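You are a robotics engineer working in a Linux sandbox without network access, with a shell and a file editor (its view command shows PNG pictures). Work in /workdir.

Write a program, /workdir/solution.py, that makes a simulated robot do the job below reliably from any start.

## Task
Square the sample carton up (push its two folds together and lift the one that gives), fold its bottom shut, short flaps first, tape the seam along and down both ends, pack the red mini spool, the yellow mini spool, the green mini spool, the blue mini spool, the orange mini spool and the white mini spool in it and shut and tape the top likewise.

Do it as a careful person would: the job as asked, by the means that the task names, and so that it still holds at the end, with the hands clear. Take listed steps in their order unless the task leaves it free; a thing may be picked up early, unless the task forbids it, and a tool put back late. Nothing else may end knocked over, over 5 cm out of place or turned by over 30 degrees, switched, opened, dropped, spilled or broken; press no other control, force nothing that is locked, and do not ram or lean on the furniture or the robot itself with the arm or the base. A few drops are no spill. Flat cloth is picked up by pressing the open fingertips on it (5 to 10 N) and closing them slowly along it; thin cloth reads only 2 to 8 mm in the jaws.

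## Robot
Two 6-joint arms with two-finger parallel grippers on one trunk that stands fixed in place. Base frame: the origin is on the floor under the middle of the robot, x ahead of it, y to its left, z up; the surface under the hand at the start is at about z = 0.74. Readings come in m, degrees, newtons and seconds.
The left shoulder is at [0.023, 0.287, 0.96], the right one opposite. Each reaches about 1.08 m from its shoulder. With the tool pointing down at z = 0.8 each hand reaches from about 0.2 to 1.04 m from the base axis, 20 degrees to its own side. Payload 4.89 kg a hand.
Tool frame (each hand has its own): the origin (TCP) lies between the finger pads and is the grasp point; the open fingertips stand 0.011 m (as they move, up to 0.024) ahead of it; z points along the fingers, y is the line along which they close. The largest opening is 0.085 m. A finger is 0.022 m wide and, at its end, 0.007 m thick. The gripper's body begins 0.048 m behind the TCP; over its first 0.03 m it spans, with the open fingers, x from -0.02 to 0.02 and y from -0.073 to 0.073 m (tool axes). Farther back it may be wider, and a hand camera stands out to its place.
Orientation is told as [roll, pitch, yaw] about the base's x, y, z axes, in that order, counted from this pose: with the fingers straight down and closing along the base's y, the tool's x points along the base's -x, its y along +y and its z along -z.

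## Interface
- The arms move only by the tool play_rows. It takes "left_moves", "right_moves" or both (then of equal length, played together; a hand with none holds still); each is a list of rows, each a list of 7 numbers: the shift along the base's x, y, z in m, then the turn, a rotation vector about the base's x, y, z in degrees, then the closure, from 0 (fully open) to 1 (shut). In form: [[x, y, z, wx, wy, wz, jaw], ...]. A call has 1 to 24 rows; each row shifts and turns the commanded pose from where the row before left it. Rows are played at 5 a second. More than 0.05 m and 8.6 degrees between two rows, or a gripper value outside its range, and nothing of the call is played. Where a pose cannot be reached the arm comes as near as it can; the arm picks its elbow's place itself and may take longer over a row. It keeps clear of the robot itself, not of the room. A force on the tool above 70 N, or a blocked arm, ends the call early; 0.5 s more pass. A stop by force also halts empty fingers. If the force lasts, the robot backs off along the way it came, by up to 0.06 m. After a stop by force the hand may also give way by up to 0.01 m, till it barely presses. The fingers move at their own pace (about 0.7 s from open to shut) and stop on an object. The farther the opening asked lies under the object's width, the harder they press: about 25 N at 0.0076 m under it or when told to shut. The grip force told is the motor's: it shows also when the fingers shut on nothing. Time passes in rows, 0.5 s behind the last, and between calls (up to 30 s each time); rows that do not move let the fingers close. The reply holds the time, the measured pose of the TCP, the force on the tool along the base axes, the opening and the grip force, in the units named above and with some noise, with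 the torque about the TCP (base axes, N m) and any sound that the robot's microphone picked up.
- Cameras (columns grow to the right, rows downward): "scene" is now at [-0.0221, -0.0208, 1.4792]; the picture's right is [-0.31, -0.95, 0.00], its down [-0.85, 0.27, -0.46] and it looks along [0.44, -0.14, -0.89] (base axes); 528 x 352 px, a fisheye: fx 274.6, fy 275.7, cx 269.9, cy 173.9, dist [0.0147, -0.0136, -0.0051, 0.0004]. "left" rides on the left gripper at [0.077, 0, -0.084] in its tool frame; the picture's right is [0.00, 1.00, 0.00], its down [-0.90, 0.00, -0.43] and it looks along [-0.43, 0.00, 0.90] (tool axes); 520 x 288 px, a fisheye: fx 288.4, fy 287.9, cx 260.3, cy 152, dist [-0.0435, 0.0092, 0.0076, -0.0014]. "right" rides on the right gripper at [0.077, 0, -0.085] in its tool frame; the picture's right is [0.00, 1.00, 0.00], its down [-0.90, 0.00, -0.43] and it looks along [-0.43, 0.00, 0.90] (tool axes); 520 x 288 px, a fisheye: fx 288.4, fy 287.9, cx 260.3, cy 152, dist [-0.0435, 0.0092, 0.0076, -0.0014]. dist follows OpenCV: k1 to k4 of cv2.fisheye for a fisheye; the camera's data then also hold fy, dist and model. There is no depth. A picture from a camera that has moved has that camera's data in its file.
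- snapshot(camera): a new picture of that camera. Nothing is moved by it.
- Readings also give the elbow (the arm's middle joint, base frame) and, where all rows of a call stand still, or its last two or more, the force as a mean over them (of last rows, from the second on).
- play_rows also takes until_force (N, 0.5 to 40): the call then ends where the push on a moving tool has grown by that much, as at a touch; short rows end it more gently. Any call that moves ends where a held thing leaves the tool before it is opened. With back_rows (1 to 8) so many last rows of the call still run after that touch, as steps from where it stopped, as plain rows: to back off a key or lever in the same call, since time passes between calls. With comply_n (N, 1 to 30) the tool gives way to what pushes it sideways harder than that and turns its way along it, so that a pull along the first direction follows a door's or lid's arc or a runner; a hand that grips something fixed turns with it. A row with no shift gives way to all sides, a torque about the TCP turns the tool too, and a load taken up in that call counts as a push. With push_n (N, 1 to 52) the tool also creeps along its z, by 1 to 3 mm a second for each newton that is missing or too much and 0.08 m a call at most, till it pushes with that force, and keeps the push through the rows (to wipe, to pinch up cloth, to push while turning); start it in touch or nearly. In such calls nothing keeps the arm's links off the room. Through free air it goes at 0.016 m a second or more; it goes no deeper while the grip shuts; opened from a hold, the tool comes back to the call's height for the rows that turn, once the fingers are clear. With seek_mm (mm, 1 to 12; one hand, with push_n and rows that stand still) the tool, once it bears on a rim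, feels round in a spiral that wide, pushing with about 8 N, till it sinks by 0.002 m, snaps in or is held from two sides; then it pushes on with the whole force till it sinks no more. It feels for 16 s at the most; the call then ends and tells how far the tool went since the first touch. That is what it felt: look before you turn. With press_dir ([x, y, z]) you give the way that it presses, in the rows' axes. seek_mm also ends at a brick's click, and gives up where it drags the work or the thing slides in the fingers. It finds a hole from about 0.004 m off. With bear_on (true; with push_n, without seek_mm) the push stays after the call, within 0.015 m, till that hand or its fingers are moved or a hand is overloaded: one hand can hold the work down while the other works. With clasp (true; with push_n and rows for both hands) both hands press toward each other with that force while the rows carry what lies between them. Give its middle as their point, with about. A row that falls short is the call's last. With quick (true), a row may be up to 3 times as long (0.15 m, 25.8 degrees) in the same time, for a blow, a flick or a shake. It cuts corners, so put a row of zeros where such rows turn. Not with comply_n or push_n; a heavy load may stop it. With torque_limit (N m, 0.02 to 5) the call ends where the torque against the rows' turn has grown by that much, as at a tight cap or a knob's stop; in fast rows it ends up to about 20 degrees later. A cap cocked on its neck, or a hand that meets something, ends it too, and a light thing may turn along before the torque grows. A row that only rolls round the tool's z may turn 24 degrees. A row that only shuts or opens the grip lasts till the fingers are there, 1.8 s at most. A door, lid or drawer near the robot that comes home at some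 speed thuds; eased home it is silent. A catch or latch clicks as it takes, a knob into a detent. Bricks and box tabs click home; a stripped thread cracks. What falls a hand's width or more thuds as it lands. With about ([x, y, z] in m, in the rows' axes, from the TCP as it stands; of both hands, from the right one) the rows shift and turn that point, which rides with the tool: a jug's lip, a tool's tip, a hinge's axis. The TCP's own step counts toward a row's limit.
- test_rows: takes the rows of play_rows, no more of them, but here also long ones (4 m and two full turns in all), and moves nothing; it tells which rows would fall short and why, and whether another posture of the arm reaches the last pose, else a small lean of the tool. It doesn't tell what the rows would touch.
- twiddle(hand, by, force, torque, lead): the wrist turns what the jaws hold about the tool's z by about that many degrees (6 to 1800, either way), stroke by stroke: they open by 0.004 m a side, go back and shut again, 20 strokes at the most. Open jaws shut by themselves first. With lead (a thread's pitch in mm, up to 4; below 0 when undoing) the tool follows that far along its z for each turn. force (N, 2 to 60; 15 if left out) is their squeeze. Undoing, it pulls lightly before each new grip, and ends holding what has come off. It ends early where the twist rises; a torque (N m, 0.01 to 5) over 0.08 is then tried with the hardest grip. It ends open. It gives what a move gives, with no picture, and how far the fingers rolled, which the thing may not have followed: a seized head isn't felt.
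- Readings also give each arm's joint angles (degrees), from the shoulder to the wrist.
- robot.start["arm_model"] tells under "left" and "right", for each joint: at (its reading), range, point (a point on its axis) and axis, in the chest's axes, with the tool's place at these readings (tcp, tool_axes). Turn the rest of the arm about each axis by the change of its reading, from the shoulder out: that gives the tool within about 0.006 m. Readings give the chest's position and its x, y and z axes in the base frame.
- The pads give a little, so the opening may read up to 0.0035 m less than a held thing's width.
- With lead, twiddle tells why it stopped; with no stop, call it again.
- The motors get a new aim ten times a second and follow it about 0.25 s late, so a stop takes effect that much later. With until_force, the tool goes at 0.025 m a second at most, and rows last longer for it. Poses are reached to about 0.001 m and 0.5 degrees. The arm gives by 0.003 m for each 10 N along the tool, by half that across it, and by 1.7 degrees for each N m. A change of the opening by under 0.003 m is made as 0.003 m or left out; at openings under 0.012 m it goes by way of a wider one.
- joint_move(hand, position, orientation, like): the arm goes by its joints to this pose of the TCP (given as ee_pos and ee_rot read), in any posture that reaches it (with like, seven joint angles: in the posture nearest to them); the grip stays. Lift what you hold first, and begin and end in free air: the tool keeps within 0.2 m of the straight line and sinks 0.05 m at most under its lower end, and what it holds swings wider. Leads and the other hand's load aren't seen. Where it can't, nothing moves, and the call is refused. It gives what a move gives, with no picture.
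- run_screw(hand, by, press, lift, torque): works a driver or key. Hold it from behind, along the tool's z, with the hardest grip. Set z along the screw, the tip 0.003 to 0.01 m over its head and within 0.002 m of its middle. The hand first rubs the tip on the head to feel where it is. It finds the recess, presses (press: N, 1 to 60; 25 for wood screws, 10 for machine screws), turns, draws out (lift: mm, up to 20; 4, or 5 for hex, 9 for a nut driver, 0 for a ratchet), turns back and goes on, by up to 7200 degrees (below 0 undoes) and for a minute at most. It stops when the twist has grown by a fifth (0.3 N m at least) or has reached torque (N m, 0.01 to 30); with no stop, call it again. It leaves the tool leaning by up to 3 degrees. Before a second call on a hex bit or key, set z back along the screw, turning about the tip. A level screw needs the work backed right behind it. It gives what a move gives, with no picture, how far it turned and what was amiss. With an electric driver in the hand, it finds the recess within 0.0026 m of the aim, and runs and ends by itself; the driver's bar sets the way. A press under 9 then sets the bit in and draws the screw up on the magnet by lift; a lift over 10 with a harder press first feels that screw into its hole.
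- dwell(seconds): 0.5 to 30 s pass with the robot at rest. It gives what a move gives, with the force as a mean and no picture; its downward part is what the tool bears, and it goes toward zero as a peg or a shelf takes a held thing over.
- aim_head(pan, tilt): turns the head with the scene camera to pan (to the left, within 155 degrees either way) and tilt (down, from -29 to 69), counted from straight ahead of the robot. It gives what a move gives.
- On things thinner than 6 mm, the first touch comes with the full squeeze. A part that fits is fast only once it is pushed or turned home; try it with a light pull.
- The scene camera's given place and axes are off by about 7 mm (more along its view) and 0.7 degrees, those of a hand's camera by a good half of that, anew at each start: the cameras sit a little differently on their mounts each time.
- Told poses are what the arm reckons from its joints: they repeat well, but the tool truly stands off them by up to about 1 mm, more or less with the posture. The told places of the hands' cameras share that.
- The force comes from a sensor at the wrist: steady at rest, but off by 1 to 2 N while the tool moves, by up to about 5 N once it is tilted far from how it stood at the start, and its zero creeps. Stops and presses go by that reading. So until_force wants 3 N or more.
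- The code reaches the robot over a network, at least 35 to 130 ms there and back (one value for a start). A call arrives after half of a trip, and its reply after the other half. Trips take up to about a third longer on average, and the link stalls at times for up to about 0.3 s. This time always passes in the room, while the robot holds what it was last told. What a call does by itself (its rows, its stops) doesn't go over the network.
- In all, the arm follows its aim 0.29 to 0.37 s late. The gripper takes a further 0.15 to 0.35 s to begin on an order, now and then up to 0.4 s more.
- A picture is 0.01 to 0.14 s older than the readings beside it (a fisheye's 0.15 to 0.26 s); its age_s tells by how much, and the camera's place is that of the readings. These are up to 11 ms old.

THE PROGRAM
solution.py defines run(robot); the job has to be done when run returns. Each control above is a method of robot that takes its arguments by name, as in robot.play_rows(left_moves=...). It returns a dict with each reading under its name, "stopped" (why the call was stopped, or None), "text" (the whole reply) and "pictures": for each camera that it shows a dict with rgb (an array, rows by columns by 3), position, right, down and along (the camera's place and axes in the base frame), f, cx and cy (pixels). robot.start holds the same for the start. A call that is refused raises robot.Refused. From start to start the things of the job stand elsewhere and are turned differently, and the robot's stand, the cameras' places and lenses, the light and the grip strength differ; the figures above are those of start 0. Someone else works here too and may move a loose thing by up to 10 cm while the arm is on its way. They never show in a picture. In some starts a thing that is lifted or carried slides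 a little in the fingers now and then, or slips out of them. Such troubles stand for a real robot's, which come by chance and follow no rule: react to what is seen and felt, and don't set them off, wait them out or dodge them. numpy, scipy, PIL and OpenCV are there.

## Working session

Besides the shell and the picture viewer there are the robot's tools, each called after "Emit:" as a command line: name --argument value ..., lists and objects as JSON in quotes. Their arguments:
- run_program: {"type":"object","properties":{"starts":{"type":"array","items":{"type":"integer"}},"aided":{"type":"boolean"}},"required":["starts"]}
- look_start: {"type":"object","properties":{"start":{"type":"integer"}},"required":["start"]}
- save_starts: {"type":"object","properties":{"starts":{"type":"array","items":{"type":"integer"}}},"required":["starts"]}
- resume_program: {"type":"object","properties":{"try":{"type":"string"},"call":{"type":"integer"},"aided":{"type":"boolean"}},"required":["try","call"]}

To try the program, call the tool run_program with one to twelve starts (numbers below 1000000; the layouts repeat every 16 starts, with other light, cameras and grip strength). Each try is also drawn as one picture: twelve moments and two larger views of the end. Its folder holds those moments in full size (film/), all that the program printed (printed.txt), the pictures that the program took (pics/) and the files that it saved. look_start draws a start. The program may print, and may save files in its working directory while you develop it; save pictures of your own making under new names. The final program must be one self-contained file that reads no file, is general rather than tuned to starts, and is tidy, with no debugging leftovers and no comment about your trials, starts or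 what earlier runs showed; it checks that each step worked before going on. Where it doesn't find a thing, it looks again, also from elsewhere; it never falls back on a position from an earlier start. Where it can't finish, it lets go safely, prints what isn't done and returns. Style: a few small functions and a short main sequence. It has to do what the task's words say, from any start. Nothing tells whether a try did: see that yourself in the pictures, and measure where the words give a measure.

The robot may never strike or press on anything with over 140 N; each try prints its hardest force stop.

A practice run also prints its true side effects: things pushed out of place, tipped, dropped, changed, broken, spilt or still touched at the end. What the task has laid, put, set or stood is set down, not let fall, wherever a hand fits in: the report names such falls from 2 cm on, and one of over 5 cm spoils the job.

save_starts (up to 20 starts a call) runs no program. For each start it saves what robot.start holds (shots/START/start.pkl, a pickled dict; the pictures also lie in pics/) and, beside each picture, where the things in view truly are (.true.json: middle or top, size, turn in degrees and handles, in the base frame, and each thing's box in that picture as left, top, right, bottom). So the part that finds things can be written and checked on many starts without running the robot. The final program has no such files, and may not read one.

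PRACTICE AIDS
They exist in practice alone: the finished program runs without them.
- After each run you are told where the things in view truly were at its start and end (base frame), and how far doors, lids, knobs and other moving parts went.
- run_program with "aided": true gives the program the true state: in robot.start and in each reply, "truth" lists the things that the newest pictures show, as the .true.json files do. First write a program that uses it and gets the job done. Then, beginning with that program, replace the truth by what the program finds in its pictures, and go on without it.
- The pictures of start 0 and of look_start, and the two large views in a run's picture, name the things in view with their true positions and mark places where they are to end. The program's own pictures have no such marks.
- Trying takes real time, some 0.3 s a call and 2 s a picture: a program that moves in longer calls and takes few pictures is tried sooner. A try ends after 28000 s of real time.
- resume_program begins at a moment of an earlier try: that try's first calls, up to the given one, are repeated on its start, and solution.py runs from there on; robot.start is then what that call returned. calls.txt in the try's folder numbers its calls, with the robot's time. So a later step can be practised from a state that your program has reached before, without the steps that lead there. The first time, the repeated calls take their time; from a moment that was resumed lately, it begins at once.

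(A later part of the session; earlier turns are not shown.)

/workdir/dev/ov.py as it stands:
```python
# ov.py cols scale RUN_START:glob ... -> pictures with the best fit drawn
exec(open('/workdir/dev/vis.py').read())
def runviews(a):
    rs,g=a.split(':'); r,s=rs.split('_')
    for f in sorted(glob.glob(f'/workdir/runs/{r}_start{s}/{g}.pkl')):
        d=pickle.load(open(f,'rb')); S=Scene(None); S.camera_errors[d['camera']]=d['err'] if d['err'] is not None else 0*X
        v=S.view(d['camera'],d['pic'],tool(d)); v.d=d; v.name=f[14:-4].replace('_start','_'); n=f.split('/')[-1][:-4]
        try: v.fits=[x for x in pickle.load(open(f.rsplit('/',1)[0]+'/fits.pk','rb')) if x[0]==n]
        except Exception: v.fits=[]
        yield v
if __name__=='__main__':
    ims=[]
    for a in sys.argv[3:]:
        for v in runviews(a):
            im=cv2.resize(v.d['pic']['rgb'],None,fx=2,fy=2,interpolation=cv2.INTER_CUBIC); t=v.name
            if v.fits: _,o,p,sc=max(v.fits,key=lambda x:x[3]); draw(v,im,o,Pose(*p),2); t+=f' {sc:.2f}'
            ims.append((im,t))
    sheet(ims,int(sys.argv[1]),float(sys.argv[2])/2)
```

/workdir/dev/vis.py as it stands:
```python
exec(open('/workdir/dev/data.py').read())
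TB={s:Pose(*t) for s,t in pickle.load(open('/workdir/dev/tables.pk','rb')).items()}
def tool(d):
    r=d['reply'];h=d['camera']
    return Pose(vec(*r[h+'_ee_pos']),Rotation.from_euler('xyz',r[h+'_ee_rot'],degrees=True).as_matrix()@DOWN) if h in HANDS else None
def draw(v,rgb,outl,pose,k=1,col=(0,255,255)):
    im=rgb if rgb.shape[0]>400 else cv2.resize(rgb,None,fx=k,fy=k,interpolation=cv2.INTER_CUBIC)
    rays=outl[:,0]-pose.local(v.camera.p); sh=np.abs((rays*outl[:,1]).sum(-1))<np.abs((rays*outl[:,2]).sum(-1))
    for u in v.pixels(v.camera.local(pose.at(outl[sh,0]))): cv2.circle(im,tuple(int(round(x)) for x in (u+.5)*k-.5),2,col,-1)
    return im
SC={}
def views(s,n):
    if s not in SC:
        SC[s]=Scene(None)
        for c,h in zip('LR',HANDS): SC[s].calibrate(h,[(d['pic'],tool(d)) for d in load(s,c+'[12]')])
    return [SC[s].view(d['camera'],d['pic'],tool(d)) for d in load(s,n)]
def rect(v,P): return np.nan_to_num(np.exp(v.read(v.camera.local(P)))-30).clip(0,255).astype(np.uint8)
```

Emit:
run_program --starts '[123,124,125,126,127,128,129,130,131,132,133,134]'

```text
start 123: the program ran to its end; ended at 963 s after 372 calls; force stops 0; side effects: none; picture: runs/054_start123/film.png
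truly, at the start (base frame, m): sample carton middle [0.857, -0.19, 0.742], turned -116.0 degrees; mini spool middle [0.704, -0.062, 0.759], turned -114.0 degrees; sample carton inside top [0.817, -0.17, 0.828], turned -116.0 degrees; mini spool middle [0.771, 0.199, 0.759], turned -158.0 degrees; mini spool middle [0.947, 0.162, 0.759], turned -32.0 degrees; mini spool middle [0.734, 0.059, 0.759], turned 171.0 degrees; mini spool middle [0.919, -0.002, 0.759], turned -12.0 degrees; mini spool middle [0.832, 0.071, 0.759], turned -87.0 degrees; sample carton back bottom flap middle [0.698, -0.3, 0.752], turned to 0.0 degrees (shut 90.0, open 0.0); sample carton right bottom flap middle [0.685, -0.333, 0.745], turned to -0.0 degrees (shut 90.0, open 0.0); sample carton back wall middle [0.782, -0.342, 0.752], turned to 178.0 degrees (shut 90.0, open 0.0); sample carton front bottom flap middle [0.773, -0.148, 0.742], turned to 0.0 degrees (shut 90.0, open 0.0); sample carton left bottom flap middle [0.792, -0.118, 0.749], turned to 0.0 degrees (shut 90.0, open 0.0); sample carton back top flap middle [0.866, -0.384, 0.752], turned to 0.0 degrees (shut 90.0, open 0.0); sample carton left wall middle [0.873, -0.159, 0.749], turned to 2.0 degrees (shut 90.0, open 0.0); sample carton front top flap middle [0.941, -0.232, 0.742], turned to 0.0 degrees (shut 90.0, open 0.0)
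truly, at the end (base frame, m): sample carton middle [0.683, -0.183, 0.792], turned 145.0 degrees; sample carton front top flap middle [0.708, -0.147, 0.843], turned to 90.2 degrees (shut 90.0, open 0.0)
truly, parts that move: sample carton back bottom flap turns from 90 (shut) to 0 (open) degrees: 0 at the start, 0 to 90.3 on the way, 90 at the end; sample carton right bottom flap turns from 90 (shut) to 0 (open) degrees: -0 at the start, -0 to 90.4 on the way, 89.7 at the end; sample carton back wall turns from 90 (shut) to 0 (open) degrees: 178 at the start, 47.9 to 178 on the way, 88.6 at the end; sample carton front bottom flap turns from 90 (shut) to 0 (open) degrees: 0 at the start, -1.4 to 90.3 on the way, 90 at the end; sample carton left bottom flap turns from 90 (shut) to 0 (open) degrees: 0 at the start, 0 to 90.9 on the way, 89.7 at the end; sample carton back top flap turns from 90 (shut) to 0 (open) degrees: 0 at the start, 0 to 90.3 on the way, 90.3 at the end; sample carton left wall turns from 90 (shut) to 0 (open) degrees: 2 at the start, 2 to 132.1 on the way, 91.4 at the end; sample carton front top flap turns from 90 (shut) to 0 (open) degrees: 0 at the start, -0.7 to 90.3 on the way, 90.2 at the end
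Trouble: the left hand lost what it carried

start 124: the program ran to its end; ended at 914 s after 370 calls; force stops 0; side effects: none; picture: runs/054_start124/film.png
truly, at the start (base frame, m): sample carton middle [0.811, -0.193, 0.742], turned -112.0 degrees; mini spool middle [0.821, 0.121, 0.759], turned 25.0 degrees; sample carton inside top [0.77, -0.176, 0.828], turned -112.0 degrees; mini spool middle [0.639, 0.073, 0.759], turned 154.0 degrees; mini spool middle [0.757, 0.015, 0.759], turned -53.0 degrees; mini spool middle [0.751, 0.212, 0.759], turned 14.0 degrees; mini spool middle [0.862, 0.004, 0.759], turned -66.0 degrees; mini spool middle [0.848, 0.223, 0.759], turned -180.0 degrees; sample carton back wall middle [0.747, -0.35, 0.752], turned to 178.0 degrees (shut 90.0, open 0.0); sample carton back bottom flap middle [0.66, -0.315, 0.752], turned to 0.0 degrees (shut 90.0, open 0.0); sample carton right bottom flap middle [0.651, -0.349, 0.745], turned to -0.0 degrees (shut 90.0, open 0.0); sample carton back top flap middle [0.834, -0.385, 0.752], turned to 0.0 degrees (shut 90.0, open 0.0); sample carton front bottom flap middle [0.724, -0.157, 0.742], turned to 0.0 degrees (shut 90.0, open 0.0); red tape gun middle [0.773, -0.582, 0.769], turned -4.0 degrees; sample carton left wall middle [0.825, -0.16, 0.749], turned to 2.0 degrees (shut 90.0, open 0.0); sample carton left bottom flap middle [0.741, -0.126, 0.749], turned to 0.0 degrees (shut 90.0, open 0.0)
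truly, at the end (base frame, m): sample carton middle [0.639, -0.244, 0.792], turned 146.0 degrees; sample carton front top flap middle [0.663, -0.209, 0.843], turned to 90.2 degrees (shut 90.0, open 0.0); sample carton right top flap middle [0.624, -0.131, 0.839], turned to 90.0 degrees (shut 90.0, open 0.0); sample carton back top flap middle [0.716, -0.139, 0.843], turned to 90.3 degrees (shut 90.0, open 0.0); red tape gun middle [0.771, -0.585, 0.769], turned -4.0 degrees
truly, parts that move: sample carton back wall turns from 90 (shut) to 0 (open) degrees: 178 at the start, 48.7 to 178 on the way, 88.5 at the end; sample carton back bottom flap turns from 90 (shut) to 0 (open) degrees: 0 at the start, -0.1 to 90.3 on the way, 90 at the end; sample carton right bottom flap turns from 90 (shut) to 0 (open) degrees: -0 at the start, -0 to 90 on the way, 89.7 at the end; sample carton back top flap turns from 90 (shut) to 0 (open) degrees: 0 at the start, 0 to 90.3 on the way, 90.3 at the end; sample carton front bottom flap turns from 90 (shut) to 0 (open) degrees: 0 at the start, -1.5 to 90.3 on the way, 90 at the end; sample carton left wall turns from 90 (shut) to 0 (open) degrees: 2 at the start, 2 to 131.3 on the way, 91.5 at the end; sample carton left bottom flap turns from 90 (shut) to 0 (open) degrees: 0 at the start, 0 to 90.3 on the way, 89.7 at the end; sample carton right wall turns from 90 (shut) to 0 (open) degrees: 2 at the start, 2 to 92.1 on the way, 91.5 at the end

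start 125: the program ran to its end; ended at 958 s after 376 calls; force stops 0; side effects: none; picture: runs/054_start125/film.png
truly, at the start (base frame, m): sample carton middle [0.728, -0.187, 0.742], turned -82.0 degrees; mini spool middle [0.712, 0.269, 0.759], turned -101.0 degrees; sample carton inside top [0.684, -0.193, 0.828], turned -82.0 degrees; mini spool middle [0.646, 0.018, 0.759], turned -133.0 degrees; mini spool middle [0.746, 0.056, 0.759], turned -79.0 degrees; mini spool middle [0.799, 0.185, 0.759], turned 144.0 degrees; mini spool middle [0.832, 0.019, 0.759], turned 27.0 degrees; mini spool middle [0.92, 0.147, 0.759], turned 59.0 degrees; sample carton back wall middle [0.752, -0.355, 0.752], turned to 178.0 degrees (shut 90.0, open 0.0); sample carton back bottom flap middle [0.659, -0.368, 0.752], turned to 0.0 degrees (shut 90.0, open 0.0); sample carton front bottom flap middle [0.636, -0.2, 0.742], turned to 0.0 degrees (shut 90.0, open 0.0); sample carton left wall middle [0.724, -0.152, 0.749], turned to 2.0 degrees (shut 90.0, open 0.0); sample carton back top flap middle [0.845, -0.343, 0.752], turned to 0.0 degrees (shut 90.0, open 0.0); sample carton left bottom flap middle [0.635, -0.165, 0.749], turned to 0.0 degrees (shut 90.0, open 0.0); sample carton front top flap middle [0.821, -0.174, 0.742], turned to 0.0 degrees (shut 90.0, open 0.0); sample carton left top flap middle [0.813, -0.14, 0.749], turned to 0.0 degrees (shut 90.0, open 0.0)
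truly, at the end (base frame, m): sample carton middle [0.64, -0.233, 0.792], turned 145.0 degrees; sample carton front top flap middle [0.665, -0.198, 0.843], turned to 90.2 degrees (shut 90.0, open 0.0); sample carton right top flap middle [0.627, -0.119, 0.839], turned to 90.0 degrees (shut 90.0, open 0.0)
truly, parts that move: sample carton back wall turns from 90 (shut) to 0 (open) degrees: 178 at the start, 48.4 to 178 on the way, 88.5 at the end; sample carton back bottom flap turns from 90 (shut) to 0 (open) degrees: 0 at the start, -0.2 to 90.3 on the way, 90 at the end; sample carton front bottom flap turns from 90 (shut) to 0 (open) degrees: 0 at the start, -1.5 to 90.3 on the way, 90 at the end; sample carton left wall turns from 90 (shut) to 0 (open) degrees: 2 at the start, 2 to 131.6 on the way, 91.5 at the end; sample carton back top flap turns from 90 (shut) to 0 (open) degrees: 0 at the start, -0.6 to 90.3 on the way, 90.3 at the end; sample carton left bottom flap turns from 90 (shut) to 0 (open) degrees: 0 at the start, 0 to 91 on the way, 89.7 at the end; sample carton front top flap turns from 90 (shut) to 0 (open) degrees: 0 at the start, -0.3 to 90.3 on the way, 90.2 at the end; sample carton left top flap turns from 90 (shut) to 0 (open) degrees: 0 at the start, 0 to 90.5 on the way, 90 at the end
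Trouble: the hand missed the red spool
Trouble: the left hand lost what it carried

start 126: the program ran to its end; ended at 1063 s after 382 calls; force stops 0; side effects: none; picture: runs/054_start126/film.png
truly, at the start (base frame, m): sample carton middle [0.825, -0.115, 0.742], turned -90.0 degrees; mini spool middle [0.696, 0.059, 0.759], turned 140.0 degrees; sample carton inside top [0.78, -0.115, 0.828], turned -90.0 degrees; mini spool middle [0.677, 0.216, 0.759], turned 155.0 degrees; mini spool middle [0.787, 0.271, 0.759], turned 60.0 degrees; mini spool middle [0.831, 0.064, 0.759], turned 135.0 degrees; mini spool middle [0.765, 0.166, 0.759], turned 10.0 degrees; mini spool middle [1.019, 0.18, 0.759], turned -14.0 degrees; sample carton back bottom flap middle [0.731, -0.285, 0.752], turned to 0.0 degrees (shut 90.0, open 0.0); sample carton front bottom flap middle [0.731, -0.115, 0.742], turned to 0.0 degrees (shut 90.0, open 0.0); sample carton left bottom flap middle [0.735, -0.08, 0.749], turned to 0.0 degrees (shut 90.0, open 0.0); sample carton back wall middle [0.825, -0.285, 0.752], turned to 178.0 degrees (shut 90.0, open 0.0); sample carton left wall middle [0.825, -0.08, 0.749], turned to 2.0 degrees (shut 90.0, open 0.0); sample carton back top flap middle [0.919, -0.285, 0.752], turned to 0.0 degrees (shut 90.0, open 0.0); sample carton front top flap middle [0.919, -0.115, 0.742], turned to 0.0 degrees (shut 90.0, open 0.0); sample carton left top flap middle [0.915, -0.08, 0.749], turned to 0.0 degrees (shut 90.0, open 0.0)
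truly, at the end (base frame, m): sample carton middle [0.667, -0.165, 0.792], turned 145.0 degrees; mini spool middle [0.739, -0.068, 0.762], turned -2.0 degrees; sample carton front top flap middle [0.687, -0.137, 0.869], turned to 52.7 degrees (shut 90.0, open 0.0)
truly, parts that move: sample carton back bottom flap turns from 90 (shut) to 0 (open) degrees: 0 at the start, 0 to 90.3 on the way, 90 at the end; sample carton front bottom flap turns from 90 (shut) to 0 (open) degrees: 0 at the start, -1.5 to 90.3 on the way, 90 at the end; sample carton left bottom flap turns from 90 (shut) to 0 (open) degrees: 0 at the start, 0 to 92.3 on the way, 89.7 at the end; sample carton back wall turns from 90 (shut) to 0 (open) degrees: 178 at the start, 48.2 to 178 on the way, 88.5 at the end; sample carton left wall turns from 90 (shut) to 0 (open) degrees: 2 at the start, 2 to 131.8 on the way, 91.5 at the end; sample carton back top flap turns from 90 (shut) to 0 (open) degrees: 0 at the start, 0 to 90.3 on the way, 53.2 at the end; sample carton front top flap turns from 90 (shut) to 0 (open) degrees: 0 at the start, -0.5 to 90.3 on the way, 52.7 at the end; sample carton left top flap turns from 90 (shut) to 0 (open) degrees: 0 at the start, 0 to 91.2 on the way, 88.7 at the end
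Trouble: the left hand lost what it carried
Trouble: the hand missed the orange spool
Trouble: the right hand lost what it carried
Trouble: stopped in row 6 (right hand): the arm was blocked; the commanded pose is now the measured one
Trouble: stopped in row 5 (right hand): the arm was blocked; the commanded pose is now the measured one
Trouble: stopped in row 5 (right hand): the arm was blocked; the commanded pose is now the measured one
Not done: tape the top

start 127: the program ran to its end; ended at 922 s after 387 calls; force stops 0; side effects: none; picture: runs/054_start127/film.png
truly, at the start (base frame, m): sample carton middle [0.714, -0.151, 0.742], turned -89.0 degrees; mini spool middle [0.555, 0.032, 0.759], turned 9.0 degrees; sample carton inside top [0.669, -0.151, 0.828], turned -89.0 degrees; mini spool middle [0.578, 0.217, 0.759], turned -21.0 degrees; mini spool middle [0.803, 0.199, 0.759], turned 164.0 degrees; mini spool middle [0.703, 0.112, 0.759], turned 0.0 degrees; mini spool middle [0.673, 0.236, 0.759], turned 49.0 degrees; mini spool middle [0.783, 0.04, 0.759], turned 13.0 degrees; sample carton left bottom flap middle [0.623, -0.117, 0.749], turned to 0.0 degrees (shut 90.0, open 0.0); sample carton front bottom flap middle [0.62, -0.152, 0.742], turned to 0.0 degrees (shut 90.0, open 0.0); sample carton back bottom flap middle [0.622, -0.322, 0.752], turned to 0.0 degrees (shut 90.0, open 0.0); sample carton left wall middle [0.713, -0.115, 0.749], turned to 2.0 degrees (shut 90.0, open 0.0); sample carton back wall middle [0.716, -0.32, 0.752], turned to 178.0 degrees (shut 90.0, open 0.0); sample carton left top flap middle [0.803, -0.114, 0.749], turned to 0.0 degrees (shut 90.0, open 0.0); sample carton front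 top flap middle [0.807, -0.149, 0.742], turned to 0.0 degrees (shut 90.0, open 0.0); sample carton back top flap middle [0.81, -0.319, 0.752], turned to 0.0 degrees (shut 90.0, open 0.0)
truly, at the end (base frame, m): sample carton middle [0.61, -0.268, 0.792], turned 145.0 degrees; sample carton front top flap middle [0.634, -0.232, 0.843], turned to 90.2 degrees (shut 90.0, open 0.0); sample carton left top flap middle [0.727, -0.242, 0.839], turned to 90.0 degrees (shut 90.0, open 0.0); sample carton right top flap middle [0.596, -0.154, 0.839], turned to 90.0 degrees (shut 90.0, open 0.0); sample carton back top flap middle [0.688, -0.163, 0.843], turned to 90.3 degrees (shut 90.0, open 0.0); sample carton right wall middle [0.561, -0.128, 0.792], turned to 91.5 degrees (shut 90.0, open 0.0)
truly, parts that move: sample carton left bottom flap turns from 90 (shut) to 0 (open) degrees: 0 at the start, 0 to 90.9 on the way, 89.7 at the end; sample carton front bottom flap turns from 90 (shut) to 0 (open) degrees: 0 at the start, -1.5 to 90.3 on the way, 90 at the end; sample carton back bottom flap turns from 90 (shut) to 0 (open) degrees: 0 at the start, -0.1 to 90.3 on the way, 90 at the end; sample carton left wall turns from 90 (shut) to 0 (open) degrees: 2 at the start, 2 to 131.6 on the way, 91.5 at the end; sample carton back wall turns from 90 (shut) to 0 (open) degrees: 178 at the start, 48.4 to 178 on the way, 88.5 at the end; sample carton left top flap turns from 90 (shut) to 0 (open) degrees: 0 at the start, 0 to 91.3 on the way, 90 at the end; sample carton front top flap turns from 90 (shut) to 0 (open) degrees: 0 at the start, -0.1 to 90.3 on the way, 90.2 at the end; sample carton back top flap turns from 90 (shut) to 0 (open) degrees: 0 at the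 start, 0 to 90.3 on the way, 90.3 at the end
Trouble: the left hand lost what it carried
Trouble: the left hand lost what it carried

start 128: the program ran to its end; ended at 1181 s after 452 calls; force stops 0; side effects: none; picture: runs/054_start128/film.png
truly, at the start (base frame, m): sample carton middle [0.863, -0.312, 0.742], turned -100.0 degrees; mini spool middle [0.769, -0.093, 0.759], turned -125.0 degrees; sample carton inside top [0.819, -0.304, 0.828], turned -100.0 degrees; mini spool middle [0.676, 0.07, 0.759], turned 151.0 degrees; mini spool middle [1.0, 0.088, 0.759], turned -178.0 degrees; mini spool middle [0.793, 0.063, 0.759], turned 104.0 degrees; mini spool middle [0.881, -0.009, 0.759], turned 104.0 degrees; mini spool middle [1.02, -0.011, 0.759], turned 110.0 degrees; sample carton front bottom flap middle [0.771, -0.295, 0.742], turned to 0.0 degrees (shut 90.0, open 0.0); sample carton left bottom flap middle [0.781, -0.261, 0.749], turned to 0.0 degrees (shut 90.0, open 0.0); sample carton back bottom flap middle [0.74, -0.462, 0.752], turned to 0.0 degrees (shut 90.0, open 0.0); sample carton right bottom flap middle [0.738, -0.497, 0.745], turned to -0.0 degrees (shut 90.0, open 0.0); sample carton left wall middle [0.87, -0.277, 0.749], turned to 2.0 degrees (shut 90.0, open 0.0); sample carton back wall middle [0.832, -0.479, 0.752], turned to 178.0 degrees (shut 90.0, open 0.0); sample carton left top flap middle [0.958, -0.293, 0.749], turned to 0.0 degrees (shut 90.0, open 0.0); sample carton front top flap middle [0.955, -0.329, 0.742], turned to 0.0 degrees (shut 90.0, open 0.0)
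truly, at the end (base frame, m): sample carton middle [0.686, -0.182, 0.792], turned 145.0 degrees; sample carton front top flap middle [0.711, -0.146, 0.843], turned to 90.2 degrees (shut 90.0, open 0.0)
truly, parts that move: sample carton front bottom flap turns from 90 (shut) to 0 (open) degrees: 0 at the start, -1.5 to 90.3 on the way, 90 at the end; sample carton left bottom flap turns from 90 (shut) to 0 (open) degrees: 0 at the start, 0 to 90.8 on the way, 89.7 at the end; sample carton back bottom flap turns from 90 (shut) to 0 (open) degrees: 0 at the start, 0 to 90.3 on the way, 90 at the end; sample carton right bottom flap turns from 90 (shut) to 0 (open) degrees: -0 at the start, -0 to 90.6 on the way, 89.7 at the end; sample carton left wall turns from 90 (shut) to 0 (open) degrees: 2 at the start, 2 to 131.7 on the way, 89.6 at the end; sample carton back wall turns from 90 (shut) to 0 (open) degrees: 178 at the start, 48.3 to 178 on the way, 90.4 at the end; sample carton left top flap turns from 90 (shut) to 0 (open) degrees: 0 at the start, 0 to 90.7 on the way, 90 at the end; sample carton front top flap turns from 90 (shut) to 0 (open) degrees: 0 at the start, -0.7 to 90.3 on the way, 90.2 at the end
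Trouble: the orange spool is not where it was
Trouble: the right hand lost what it carried
Trouble: the left hand lost what it carried

start 129: the program ran to its end; ended at 209 s after 133 calls; force stops 0; side effects: none; picture: runs/054_start129/film.png
truly, at the start (base frame, m): sample carton middle [0.771, -0.141, 0.742], turned -80.0 degrees; mini spool middle [0.918, 0.221, 0.759], turned 174.0 degrees; sample carton inside top [0.727, -0.149, 0.828], turned -80.0 degrees; mini spool middle [0.921, 0.087, 0.759], turned -79.0 degrees; mini spool middle [0.827, 0.043, 0.759], turned -96.0 degrees; mini spool middle [0.832, 0.123, 0.759], turned 74.0 degrees; mini spool middle [0.712, 0.044, 0.759], turned 175.0 degrees; mini spool middle [0.801, 0.268, 0.759], turned -12.0 degrees; sample carton left bottom flap middle [0.677, -0.122, 0.749], turned to 0.0 degrees (shut 90.0, open 0.0); sample carton front bottom flap middle [0.679, -0.157, 0.742], turned to 0.0 degrees (shut 90.0, open 0.0); sample carton left wall middle [0.765, -0.106, 0.749], turned to 2.0 degrees (shut 90.0, open 0.0); sample carton back bottom flap middle [0.708, -0.324, 0.752], turned to 0.0 degrees (shut 90.0, open 0.0); sample carton back wall middle [0.801, -0.308, 0.752], turned to 178.0 degrees (shut 90.0, open 0.0); sample carton left top flap middle [0.854, -0.091, 0.749], turned to 0.0 degrees (shut 90.0, open 0.0); sample carton front top flap middle [0.864, -0.125, 0.742], turned to 0.0 degrees (shut 90.0, open 0.0); sample carton back top flap middle [0.893, -0.292, 0.752], turned to 0.0 degrees (shut 90.0, open 0.0)
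truly, at the end (base frame, m): sample carton middle [0.771, -0.141, 0.742], turned -80.0 degrees; mini spool middle [0.918, 0.221, 0.759], turned 174.0 degrees; sample carton inside top [0.727, -0.149, 0.828], turned -80.0 degrees; mini spool middle [0.921, 0.087, 0.759], turned -79.0 degrees; mini spool middle [0.827, 0.043, 0.759], turned -96.0 degrees; mini spool middle [0.832, 0.123, 0.759], turned 74.0 degrees; mini spool middle [0.712, 0.044, 0.759], turned 175.0 degrees; mini spool middle [0.801, 0.268, 0.759], turned -12.0 degrees; sample carton back bottom flap middle [0.708, -0.324, 0.752], turned to 0.0 degrees (shut 90.0, open 0.0)
truly, parts that move: sample carton left bottom flap turns from 90 (shut) to 0 (open) degrees: 0 at the start, 0 to 0 on the way, 0 at the end; sample carton front bottom flap turns from 90 (shut) to 0 (open) degrees: 0 at the start, 0 to 0 on the way, 0 at the end; sample carton left wall turns from 90 (shut) to 0 (open) degrees: 2 at the start, 2 to 2 on the way, 2 at the end; sample carton back bottom flap turns from 90 (shut) to 0 (open) degrees: 0 at the start, 0 to 0 on the way, 0 at the end; sample carton back wall turns from 90 (shut) to 0 (open) degrees: 178 at the start, 178 to 178 on the way, 178 at the end; sample carton left top flap turns from 90 (shut) to 0 (open) degrees: 0 at the start, 0 to 0 on the way, 0 at the end; sample carton front top flap turns from 90 (shut) to 0 (open) degrees: 0 at the start, 0 to 0 on the way, 0 at the end; sample carton back top flap turns from 90 (shut) to 0 (open) degrees: 0 at the start, 0 to 0 on the way, 0 at the end
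Trouble: not all things were found
Trouble: not all things were found
Trouble: not all things were found
Trouble: not all things were found
Not done: find the things; make room; square the carton up; stand it bottom up; fold the bottom shut; tape the bottom; turn it upright; pack the red spool; pack the yellow spool; pack the green spool; pack the blue spool; pack the orange spool; pack the white spool; fold the top shut; tape the top

start 130: the program ran to its end; ended at 946 s after 373 calls; force stops 0; side effects: none; picture: runs/054_start130/film.png
truly, at the start (base frame, m): mini spool middle [0.749, 0.171, 0.759], turned 51.0 degrees; sample carton inside top [0.812, -0.169, 0.828], turned -121.0 degrees; mini spool middle [0.658, 0.078, 0.759], turned -39.0 degrees; mini spool middle [0.808, 0.039, 0.759], turned 98.0 degrees; mini spool middle [0.652, -0.129, 0.759], turned 18.0 degrees; mini spool middle [0.868, 0.192, 0.759], turned -71.0 degrees; mini spool middle [0.902, 0.069, 0.759], turned 91.0 degrees; sample carton right bottom flap middle [0.667, -0.322, 0.745], turned to -0.0 degrees (shut 90.0, open 0.0); sample carton back bottom flap middle [0.682, -0.29, 0.752], turned to 0.0 degrees (shut 90.0, open 0.0); sample carton back wall middle [0.763, -0.338, 0.752], turned to 178.0 degrees (shut 90.0, open 0.0); sample carton front bottom flap middle [0.769, -0.144, 0.742], turned to 0.0 degrees (shut 90.0, open 0.0); sample carton back top flap middle [0.843, -0.386, 0.752], turned to 0.0 degrees (shut 90.0, open 0.0); sample carton left bottom flap middle [0.791, -0.116, 0.749], turned to 0.0 degrees (shut 90.0, open 0.0); sample carton left wall middle [0.868, -0.162, 0.749], turned to 2.0 degrees (shut 90.0, open 0.0);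 red tape gun middle [0.769, -0.613, 0.769], turned 10.0 degrees; sample carton front top flap middle [0.93, -0.241, 0.742], turned to 0.0 degrees (shut 90.0, open 0.0)
truly, at the end (base frame, m): sample carton middle [0.64, -0.236, 0.792], turned 145.0 degrees; sample carton front top flap middle [0.665, -0.201, 0.843], turned to 90.2 degrees (shut 90.0, open 0.0); sample carton right top flap middle [0.626, -0.122, 0.839], turned to 90.0 degrees (shut 90.0, open 0.0)
truly, parts that move: sample carton right bottom flap turns from 90 (shut) to 0 (open) degrees: -0 at the start, -0 to 90.5 on the way, 89.7 at the end; sample carton back bottom flap turns from 90 (shut) to 0 (open) degrees: 0 at the start, -0.1 to 90.3 on the way, 90 at the end; sample carton back wall turns from 90 (shut) to 0 (open) degrees: 178 at the start, 48.5 to 178 on the way, 88.6 at the end; sample carton front bottom flap turns from 90 (shut) to 0 (open) degrees: 0 at the start, -1.5 to 90.3 on the way, 90 at the end; sample carton back top flap turns from 90 (shut) to 0 (open) degrees: 0 at the start, 0 to 90.3 on the way, 90.3 at the end; sample carton left bottom flap turns from 90 (shut) to 0 (open) degrees: 0 at the start, 0 to 91 on the way, 89.7 at the end; sample carton left wall turns from 90 (shut) to 0 (open) degrees: 2 at the start, 2 to 131.5 on the way, 91.4 at the end; sample carton front top flap turns from 90 (shut) to 0 (open) degrees: 0 at the start, -0.4 to 90.3 on the way, 90.2 at the end
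Trouble: the left hand lost what it carried

start 131: the program ran to its end; ended at 872 s after 344 calls; force stops 0; side effects: none; picture: runs/054_start131/film.png
truly, at the start (base frame, m): sample carton middle [0.661, -0.163, 0.742], turned -89.0 degrees; mini spool middle [0.559, 0.085, 0.759], turned 96.0 degrees; sample carton inside top [0.616, -0.163, 0.828], turned -89.0 degrees; mini spool middle [0.566, 0.24, 0.759], turned -167.0 degrees; mini spool middle [0.657, 0.06, 0.759], turned -83.0 degrees; mini spool middle [0.761, 0.228, 0.759], turned -79.0 degrees; mini spool middle [0.791, -0.001, 0.759], turned 161.0 degrees; mini spool middle [0.884, 0.065, 0.759], turned 129.0 degrees; sample carton back wall middle [0.664, -0.332, 0.752], turned to 178.0 degrees (shut 90.0, open 0.0); sample carton back top flap middle [0.758, -0.331, 0.752], turned to 0.0 degrees (shut 90.0, open 0.0); sample carton back bottom flap middle [0.57, -0.334, 0.752], turned to 0.0 degrees (shut 90.0, open 0.0); sample carton front top flap middle [0.755, -0.161, 0.742], turned to 0.0 degrees (shut 90.0, open 0.0); sample carton left wall middle [0.66, -0.127, 0.749], turned to 2.0 degrees (shut 90.0, open 0.0); sample carton left top flap middle [0.75, -0.126, 0.749], turned to 0.0 degrees (shut 90.0, open 0.0); sample carton front bottom flap middle [0.567, -0.164, 0.742], turned to 0.0 degrees (shut 90.0, open 0.0); sample carton left bottom flap middle [0.57, -0.129, 0.749], turned to 0.0 degrees (shut 90.0, open 0.0)
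truly, at the end (base frame, m): sample carton middle [0.61, -0.267, 0.792], turned 145.0 degrees; sample carton front top flap middle [0.635, -0.232, 0.843], turned to 90.2 degrees (shut 90.0, open 0.0); red tape gun middle [0.68, -0.585, 0.769], turned 17.0 degrees; sample carton right top flap middle [0.596, -0.153, 0.839], turned to 90.0 degrees (shut 90.0, open 0.0); sample carton back top flap middle [0.688, -0.163, 0.843], turned to 90.3 degrees (shut 90.0, open 0.0); sample carton right wall middle [0.561, -0.128, 0.792], turned to 91.4 degrees (shut 90.0, open 0.0)
truly, parts that move: sample carton back wall turns from 90 (shut) to 0 (open) degrees: 178 at the start, 48.4 to 178 on the way, 88.6 at the end; sample carton back top flap turns from 90 (shut) to 0 (open) degrees: 0 at the start, 0 to 90.3 on the way, 90.3 at the end; sample carton back bottom flap turns from 90 (shut) to 0 (open) degrees: 0 at the start, -0.1 to 90.3 on the way, 90 at the end; sample carton front top flap turns from 90 (shut) to 0 (open) degrees: 0 at the start, -0.6 to 90.3 on the way, 90.2 at the end; sample carton left wall turns from 90 (shut) to 0 (open) degrees: 2 at the start, 2 to 131.6 on the way, 91.4 at the end; sample carton left top flap turns from 90 (shut) to 0 (open) degrees: 0 at the start, 0 to 90 on the way, 90 at the end; sample carton front bottom flap turns from 90 (shut) to 0 (open) degrees: 0 at the start, 0 to 90.3 on the way, 90 at the end; sample carton left bottom flap turns from 90 (shut) to 0 (open) degrees: 0 at the start, 0 to 91.6 on the way, 89.7 at the end
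Trouble: the hand missed the green spool

start 132: the program ran to its end; ended at 852 s after 330 calls; force stops 0; side effects: none; picture: runs/054_start132/film.png
truly, at the start (base frame, m): sample carton middle [0.675, -0.165, 0.742], turned -90.0 degrees; mini spool middle [0.729, 0.193, 0.759], turned 178.0 degrees; sample carton inside top [0.63, -0.165, 0.828], turned -90.0 degrees; mini spool middle [0.643, 0.21, 0.759], turned 109.0 degrees; mini spool middle [0.68, 0.03, 0.759], turned -90.0 degrees; mini spool middle [0.553, 0.123, 0.759], turned -72.0 degrees; mini spool middle [0.852, -0.004, 0.759], turned 62.0 degrees; mini spool middle [0.812, 0.164, 0.759], turned 75.0 degrees; sample carton back bottom flap middle [0.581, -0.335, 0.752], turned to 0.0 degrees (shut 90.0, open 0.0); sample carton front bottom flap middle [0.581, -0.165, 0.742], turned to 0.0 degrees (shut 90.0, open 0.0); sample carton left bottom flap middle [0.585, -0.13, 0.749], turned to 0.0 degrees (shut 90.0, open 0.0); sample carton back wall middle [0.675, -0.335, 0.752], turned to 178.0 degrees (shut 90.0, open 0.0); sample carton left wall middle [0.675, -0.13, 0.749], turned to 2.0 degrees (shut 90.0, open 0.0); sample carton back top flap middle [0.769, -0.335, 0.752], turned to 0.0 degrees (shut 90.0, open 0.0); sample carton front top flap middle [0.769, -0.165, 0.742], turned to 0.0 degrees (shut 90.0, open 0.0); sample carton left top flap middle [0.765, -0.13, 0.749], turned to 0.0 degrees (shut 90.0, open 0.0)
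truly, at the end (base frame, m): sample carton middle [0.608, -0.268, 0.792], turned 145.0 degrees; sample carton front top flap middle [0.633, -0.233, 0.843], turned to 90.2 degrees (shut 90.0, open 0.0); sample carton right top flap middle [0.595, -0.154, 0.839], turned to 90.0 degrees (shut 90.0, open 0.0); red tape gun middle [0.691, -0.589, 0.769], turned 5.0 degrees; sample carton back top flap middle [0.687, -0.164, 0.843], turned to 90.3 degrees (shut 90.0, open 0.0); sample carton right wall middle [0.56, -0.129, 0.792], turned to 91.5 degrees (shut 90.0, open 0.0)
truly, parts that move: sample carton back bottom flap turns from 90 (shut) to 0 (open) degrees: 0 at the start, -0.4 to 90.3 on the way, 90 at the end; sample carton front bottom flap turns from 90 (shut) to 0 (open) degrees: 0 at the start, -1.5 to 90.3 on the way, 90 at the end; sample carton left bottom flap turns from 90 (shut) to 0 (open) degrees: 0 at the start, 0 to 91.3 on the way, 89.7 at the end; sample carton back wall turns from 90 (shut) to 0 (open) degrees: 178 at the start, 48.3 to 178 on the way, 88.5 at the end; sample carton left wall turns from 90 (shut) to 0 (open) degrees: 2 at the start, 2 to 131.7 on the way, 91.5 at the end; sample carton back top flap turns from 90 (shut) to 0 (open) degrees: 0 at the start, 0 to 90.3 on the way, 90.3 at the end; sample carton front top flap turns from 90 (shut) to 0 (open) degrees: 0 at the start, -0.1 to 90.3 on the way, 90.2 at the end; sample carton left top flap turns from 90 (shut) to 0 (open) degrees: 0 at the start, 0 to 90.3 on the way, 90 at the end

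start 133: the program ran to its end; ended at 810 s after 331 calls; force stops 0; side effects: none; picture: runs/054_start133/film.png
truly, at the start (base frame, m): sample carton middle [0.706, -0.094, 0.742], turned -122.0 degrees; mini spool middle [0.668, 0.34, 0.759], turned 159.0 degrees; sample carton inside top [0.668, -0.071, 0.828], turned -122.0 degrees; mini spool middle [0.62, 0.213, 0.759], turned 60.0 degrees; mini spool middle [0.535, 0.026, 0.759], turned 92.0 degrees; mini spool middle [0.573, 0.12, 0.759], turned 180.0 degrees; mini spool middle [0.76, 0.13, 0.759], turned -64.0 degrees; mini spool middle [0.756, 0.321, 0.759], turned 179.0 degrees; sample carton left wall middle [0.725, -0.065, 0.749], turned to 2.0 degrees (shut 90.0, open 0.0); sample carton back wall middle [0.617, -0.239, 0.752], turned to 178.0 degrees (shut 90.0, open 0.0); sample carton front bottom flap middle [0.626, -0.045, 0.742], turned to 0.0 degrees (shut 90.0, open 0.0); sample carton left bottom flap middle [0.648, -0.017, 0.749], turned to 0.0 degrees (shut 90.0, open 0.0); sample carton back bottom flap middle [0.537, -0.19, 0.752], turned to 0.0 degrees (shut 90.0, open 0.0); sample carton front top flap middle [0.786, -0.144, 0.742], turned to 0.0 degrees (shut 90.0, open 0.0); sample carton left top flap middle [0.801, -0.112, 0.749], turned to 0.0 degrees (shut 90.0, open 0.0); sample carton back top flap middle [0.697, -0.288, 0.752], turned to 0.0 degrees (shut 90.0, open 0.0)
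truly, at the end (base frame, m): sample carton middle [0.609, -0.224, 0.792], turned 145.0 degrees; mini spool middle [0.695, -0.225, 0.766], turned 77.0 degrees; mini spool middle [0.734, -0.165, 0.766], turned 73.0 degrees; mini spool middle [0.583, -0.146, 0.766], turned -53.0 degrees; mini spool middle [0.624, -0.089, 0.766], turned -83.0 degrees; mini spool middle [0.639, -0.186, 0.763], turned -147.0 degrees; mini spool middle [0.791, 0.354, 0.767], turned 94.0 degrees; sample carton front top flap middle [0.609, -0.224, 0.886], turned to -0.2 degrees (shut 90.0, open 0.0); sample carton left top flap middle [0.761, -0.224, 0.882], turned to -0.0 degrees (shut 90.0, open 0.0); red tape gun middle [0.686, -0.598, 0.769], turned 11.0 degrees; sample carton right top flap middle [0.561, -0.085, 0.882], turned to 0.5 degrees (shut 90.0, open 0.0); sample carton front bottom flap middle [0.633, -0.188, 0.742], turned to 90.2 degrees (shut 90.0, open 0.0); sample carton left wall middle [0.761, -0.224, 0.792], turned to 91.7 degrees (shut 90.0, open 0.0)
truly, parts that move: sample carton left wall turns from 90 (shut) to 0 (open) degrees: 2 at the start, 2 to 132.2 on the way, 91.7 at the end; sample carton back wall turns from 90 (shut) to 0 (open) degrees: 178 at the start, 47.8 to 178 on the way, 88.3 at the end; sample carton front bottom flap turns from 90 (shut) to 0 (open) degrees: 0 at the start, -1.5 to 90.3 on the way, 90.2 at the end; sample carton left bottom flap turns from 90 (shut) to 0 (open) degrees: 0 at the start, 0 to 90.4 on the way, 89.9 at the end; sample carton back bottom flap turns from 90 (shut) to 0 (open) degrees: 0 at the start, 0 to 90.3 on the way, 90.2 at the end; sample carton front top flap turns from 90 (shut) to 0 (open) degrees: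 0 at the start, -0.8 to 1.6 on the way, -0.2 at the end; sample carton left top flap turns from 90 (shut) to 0 (open) degrees: 0 at the start, 0 to 0 on the way, -0 at the end; sample carton back top flap turns from 90 (shut) to 0 (open) degrees: 0 at the start, 0 to 2.5 on the way, 1 at the end
Trouble: the hand missed the white spool
Trouble: the left hand cannot reach [0.84 0.   1.1 ]
Trouble: the left hand cannot reach [0.84 0.   1.1 ]
Trouble: the left hand cannot reach [0.84 0.   1.1 ]
Not done: pack the white spool; fold the top shut; tape the top

start 134: the program ran to its end; ended at 842 s after 334 calls; force stops 0; side effects: none; picture: runs/054_start134/film.png
truly, at the start (base frame, m): sample carton middle [0.873, -0.07, 0.742], turned -98.0 degrees; mini spool middle [0.868, 0.221, 0.759], turned -89.0 degrees; sample carton inside top [0.829, -0.064, 0.828], turned -98.0 degrees; mini spool middle [0.721, 0.219, 0.759], turned 152.0 degrees; mini spool middle [0.696, 0.335, 0.759], turned -169.0 degrees; mini spool middle [0.85, 0.351, 0.759], turned -51.0 degrees; mini spool middle [0.828, 0.137, 0.759], turned 147.0 degrees; mini spool middle [0.936, 0.131, 0.759], turned 153.0 degrees; sample carton back bottom flap middle [0.756, -0.225, 0.752], turned to 0.0 degrees (shut 90.0, open 0.0); sample carton right bottom flap middle [0.755, -0.26, 0.745], turned to -0.0 degrees (shut 90.0, open 0.0); sample carton front bottom flap middle [0.78, -0.057, 0.742], turned to 0.0 degrees (shut 90.0, open 0.0); sample carton left bottom flap middle [0.789, -0.022, 0.749], turned to 0.0 degrees (shut 90.0, open 0.0)
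truly, at the end (base frame, m): sample carton middle [0.644, -0.202, 0.792], turned 145.0 degrees; sample carton front top flap middle [0.669, -0.166, 0.843], turned to 90.2 degrees (shut 90.0, open 0.0); red tape gun middle [0.792, -0.487, 0.769], turned -4.0 degrees
truly, parts that move: sample carton back bottom flap turns from 90 (shut) to 0 (open) degrees: 0 at the start, -0.2 to 90.3 on the way, 90 at the end; sample carton right bottom flap turns from 90 (shut) to 0 (open) degrees: -0 at the start, -0 to 90.9 on the way, 89.7 at the end; sample carton front bottom flap turns from 90 (shut) to 0 (open) degrees: 0 at the start, -1.5 to 90.3 on the way, 90 at the end; sample carton left bottom flap turns from 90 (shut) to 0 (open) degrees: 0 at the start, 0 to 91.2 on the way, 89.7 at the end; sample carton left wall turns from 90 (shut) to 0 (open) degrees: 2 at the start, 2 to 131.5 on the way, 91.5 at the end; sample carton right wall turns from 90 (shut) to 0 (open) degrees: 2 at the start, 2 to 92.1 on the way, 91.5 at the end; sample carton left top flap turns from 90 (shut) to 0 (open) degrees: 0 at the start, 0 to 90.9 on the way, 90 at the end; sample carton back wall turns from 90 (shut) to 0 (open) degrees: 178 at the start, 48.5 to 178 on the way, 88.5 at the end
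```

```bash
cd /workdir; head -22 runs/054_start129/log.txt | grep -v "#" | cut -c1-130; for s in 125 126 131 133; do echo "== $s"; grep -B7 -A1 "missed the" runs/054_start$s/log.txt | cut -c1-120; done
```

```text
2.7 survey.tr l[520 20 1100] e[0 0 0] F[0 0 0] o85 r[520 -419 1100] e[0 1 0] F[0 0 0] o85 
5.2 survey.tr l[630 201 1100] e[0 1 0] F[-1 0 0] o85 r[630 -600 1100] e[0 0 0] F[0 0 0] o85 
7.6 survey.tr l[739 99 1100] e[-1 -1 0] F[0 1 -1] o85 r[739 -500 1100] e[-1 0 0] F[0 0 0] o85 
    fit  [-0.0001  0.0031  0.0001] h0.0 d[0 3 0][0. 0. 0.] s0.60
    fit  [ 0.     -0.003   0.0096] h0.0 d[ 0 -3 10][0. 0. 0.] s0.59
    fit  [0.629 0.382 0.74 ] h-0.3 d[59 52  0][ 0.   0.  -0.3] s0.36
    fit 2 [ 0.7661 -0.1386  0.74  ] h10.6 d[-100    0    0][ 0.   0.  10.9] s0.24
    fit  [ 0.7476 -0.4949  0.769 ] h-3.6 d[-46  44   0][ 0.   0.  -3.3] s0.53
17.6 survey.tr l[460 80 1100] e[0 1 0] F[0 0 0] o85 r[460 -481 1100] e[0 -1 0] F[0 0 0] o85 
20.0 survey.tr l[570 260 1099] e[0 0 -1] F[0 0 0] o85 r[570 -660 1101] e[0 0 1] F[0 0 0] o85 
22.0 survey.tr l[680 160 1100] e[0 0 0] F[0 0 0] o85 r[680 -560 1100] e[0 0 -1] F[0 0 0] o85 
== 125
479.4 take_spoo.pa r[500 -450 1079] e[0 0 -1] F[1 0 0] o85 
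482.8 take_spoo.tr l[708 269 842] e[0 0 0] F[0 0 0] o85 
  # p028_spool_under 
    fit  [0.7117 0.2676 0.778 ] h0.0 d[ 4 -1  0][0. 0. 0.] s0.33
    fit  [0.7105 0.2683 0.778 ] h0.0 d[2 0 0][0. 0. 0.] s0.56
485.1 take_spoo. l[711 268 767] e[0 0 0] F[0 0 0] o74 
486.5 take_spoo.gr l[711 268 767] e[0 0 0] F[0 0 0] o45 
  !! 486.5 Trouble('the hand missed the red spool')
487.9 let_go.gr l[711 268 767] e[0 0 0] F[0 0 0] o53 
== 126
643.2 take_spoo.pa r[500 -450 1080] e[0 0 0] F[0 0 0] o85 
647.1 take_spoo.tr l[765 165 842] e[0 0 0] F[0 0 1] o85 
  # p045_spool_under 
    fit  [0.7638 0.1679 0.778 ] h0.0 d[-1  3  0][0. 0. 0.] s0.62
    fit  [0.7633 0.1679 0.778 ] h0.0 d[-1  3  0][0. 0. 0.] s0.68
649.4 take_spoo. l[763 168 768] e[0 0 0] F[-1 1 1] o74 
650.7 take_spoo.gr l[763 168 768] e[0 0 0] F[-1 0 1] o45 
  !! 650.7 Trouble('the hand missed the orange spool')
652.0 let_go.gr l[763 168 768] e[0 0 0] F[-1 0 1] o53 
== 131
17.6 take_spoo.pa r[500 -450 1081] e[0 0 1] F[1 0 0] o85 
20.6 take_spoo.tr l[654 58 842] e[0 1 0] F[-1 1 1] o85 
  # p007_spool_under 
    fit  [0.657  0.0594 0.778 ] h0.0 d[3 2 0][0. 0. 0.] s0.57
    fit  [0.6562 0.0594 0.778 ] h0.0 d[2 2 0][0. 0. 0.] s0.68
23.0 take_spoo. l[656 59 766] e[0 0 -1] F[-1 1 0] o74 
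24.5 take_spoo.gr l[656 59 766] e[0 0 -1] F[-1 1 0] o45 
  !! 24.5 Trouble('the hand missed the green spool')
25.7 let_go.gr l[656 59 766] e[0 0 0] F[-1 1 0] o53 
== 133
696.1 take_spoo.pa r[500 -450 1080] e[0 0 0] F[0 0 0] o85 
699.5 take_spoo.tr l[756 324 841] e[1 -1 -1] F[0 0 1] o85 
  # p044_spool_under 
    fit  [0.7559 0.3208 0.778 ] h0.0 d[ 1 -4  0][0. 0. 0.] s0.68
    fit  [0.7559 0.321  0.778 ] h0.0 d[ 1 -3  0][0. 0. 0.] s0.69
701.9 take_spoo. l[756 320 768] e[0 -1 0] F[0 0 1] o75 
703.3 take_spoo.gr l[756 321 767] e[0 0 0] F[0 0 0] o45 
  !! 703.3 Trouble('the hand missed the white spool')
704.7 let_go.gr l[756 321 767] e[0 0 0] F[0 0 0] o53 
```

```bash
cd /workdir && grep -A32 "missed the" runs/054_start133/log.txt | cut -c1-110; grep "fit 2 " runs/054_start129/log.txt | cut -c1-100 | head -4; for r in runs/05[234]_*; do head -12 $r/log.txt | grep "fit " | awk '{printf "%s ",$NF}'; echo -n "| "; done; python3 dev/ov.py 3 1 '054_129:p001*' '054_129:p002*' '054_129:p006*' '054_133:p044*' '054_133:p047*' '054_133:p048*'
```

```text
  !! 703.3 Trouble('the hand missed the white spool')
704.7 let_go.gr l[756 321 767] e[0 0 0] F[0 0 0] o53 
706.4 let_go. l[742 320 816] e[0 0 0] F[0 0 0] o53 
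707.4 let_go.gr r[500 -451 1080] e[0 0 0] F[0 -1 0] o85 
709.0 let_go. r[500 -451 1130] e[0 0 0] F[0 -1 -1] o85 
713.0 let_go.pa l[500 450 1081] e[0 1 1] F[0 0 0] o85 r[500 -450 1079] e[0 0 -1] F[0 -1 0] o85 
## pack the white spool 713.0
715.9 look_at.st r[569 -156 1181] e[0 0 0] F[0 -1 0] o85 
  # p045_find_carton 
    fit box [ 0.6592 -0.1556  0.7928] h54.8 d[1 0 0][ 0.   0.  -0.2] s0.49
    new cells 20
719.1 spool.pa r[500 -450 1080] e[0 0 0] F[0 0 0] o85 
722.5 survey.tr l[520 20 1100] e[0 0 0] F[0 0 0] o85 
  # p046_survey 
725.1 survey.tr l[630 201 1100] e[0 1 0] F[0 -1 0] o85 
  # p047_survey 
727.5 survey.tr l[740 99 1099] e[0 -1 -1] F[0 0 0] o85 
  # p048_survey 
731.7 survey.tr l[620 -80 1100] e[0 0 0] F[0 0 0] o85 
  # p049_survey 
734.2 survey.tr l[730 100 1100] e[0 0 0] F[0 -1 0] o85 
  # p050_survey 
  !! 734.2 Trouble('the left hand cannot reach [0.84 0.   1.1 ]')
735.4 let_go.gr l[730 100 1100] e[0 0 0] F[0 -1 0] o85 
737.0 let_go. l[730 100 1150] e[0 0 -1] F[0 0 -1] o85 
738.1 let_go.gr r[500 -450 1080] e[0 0 0] F[0 0 0] o85 
739.7 let_go. r[500 -450 1130] e[0 0 0] F[0 -1 0] o85 
743.1 let_go.pa l[500 451 1080] e[0 1 0] F[0 -1 0] o85 r[500 -450 1080] e[0 0 0] F[0 0 1] o85 
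## pack the white spool 743.1
746.0 look_at.st r[570 -155 1180] e[0 1 -1] F[0 -1 0] o85 
  # p051_find_carton 
    fit box [ 0.659  -0.156   0.7928] h54.8 d[0 0 0][0. 0. 0.] s0.49
    new cells 5
    fit 2 [ 0.7661 -0.1386  0.74  ] h10.6 d[-100    0    0][ 0.   0.  10.9] s0.24
    fit 2 [ 0.7669 -0.1391  0.74  ] h10.1 d[-94   0   0][ 0.   0.  10.3] s0.23
    fit 2 [ 0.7831 -0.2187  0.74  ] h8.3 d[-75 -80   0][0.  0.  8.4] s0.21
    fit 2 [ 0.7674 -0.1374  0.74  ] h10.4 d[-98   1   0][ 0.   0.  10.8] s0.25
s0.57 s0.63 | s0.64 s0.55 | s0.64 s0.62 | s0.62 s0.60 | s0.63 s0.62 | s0.55 s0.65 | s0.54 s0.64 | s0.59 s0.62 | s0.61 s0.58 | s0.62 s0.64 | s0.57 s0.63 | s0.55 s0.58 | s0.58 s0.61 | s0.64 s0.55 | s0.61 s0.64 | s0.63 s0.62 | s0.59 s0.59 | s0.58 s0.63 | s0.47 s0.59 | s0.63 s0.67 | s0.60 s0.64 | s0.62 s0.62 | s0.60 s0.65 | s0.62 s0.51 | s0.57 s0.64 | s0.57 s0.63 | s0.63 s0.59 | s0.62 s0.65 | s0.60 s0.60 | s0.64 s0.57 | s0.60 s0.59 | s0.64 s0.62 | s0.60 s0.60 | s0.57 s0.58 | s0.50 s0.60 | s0.64 s0.67 | 
```

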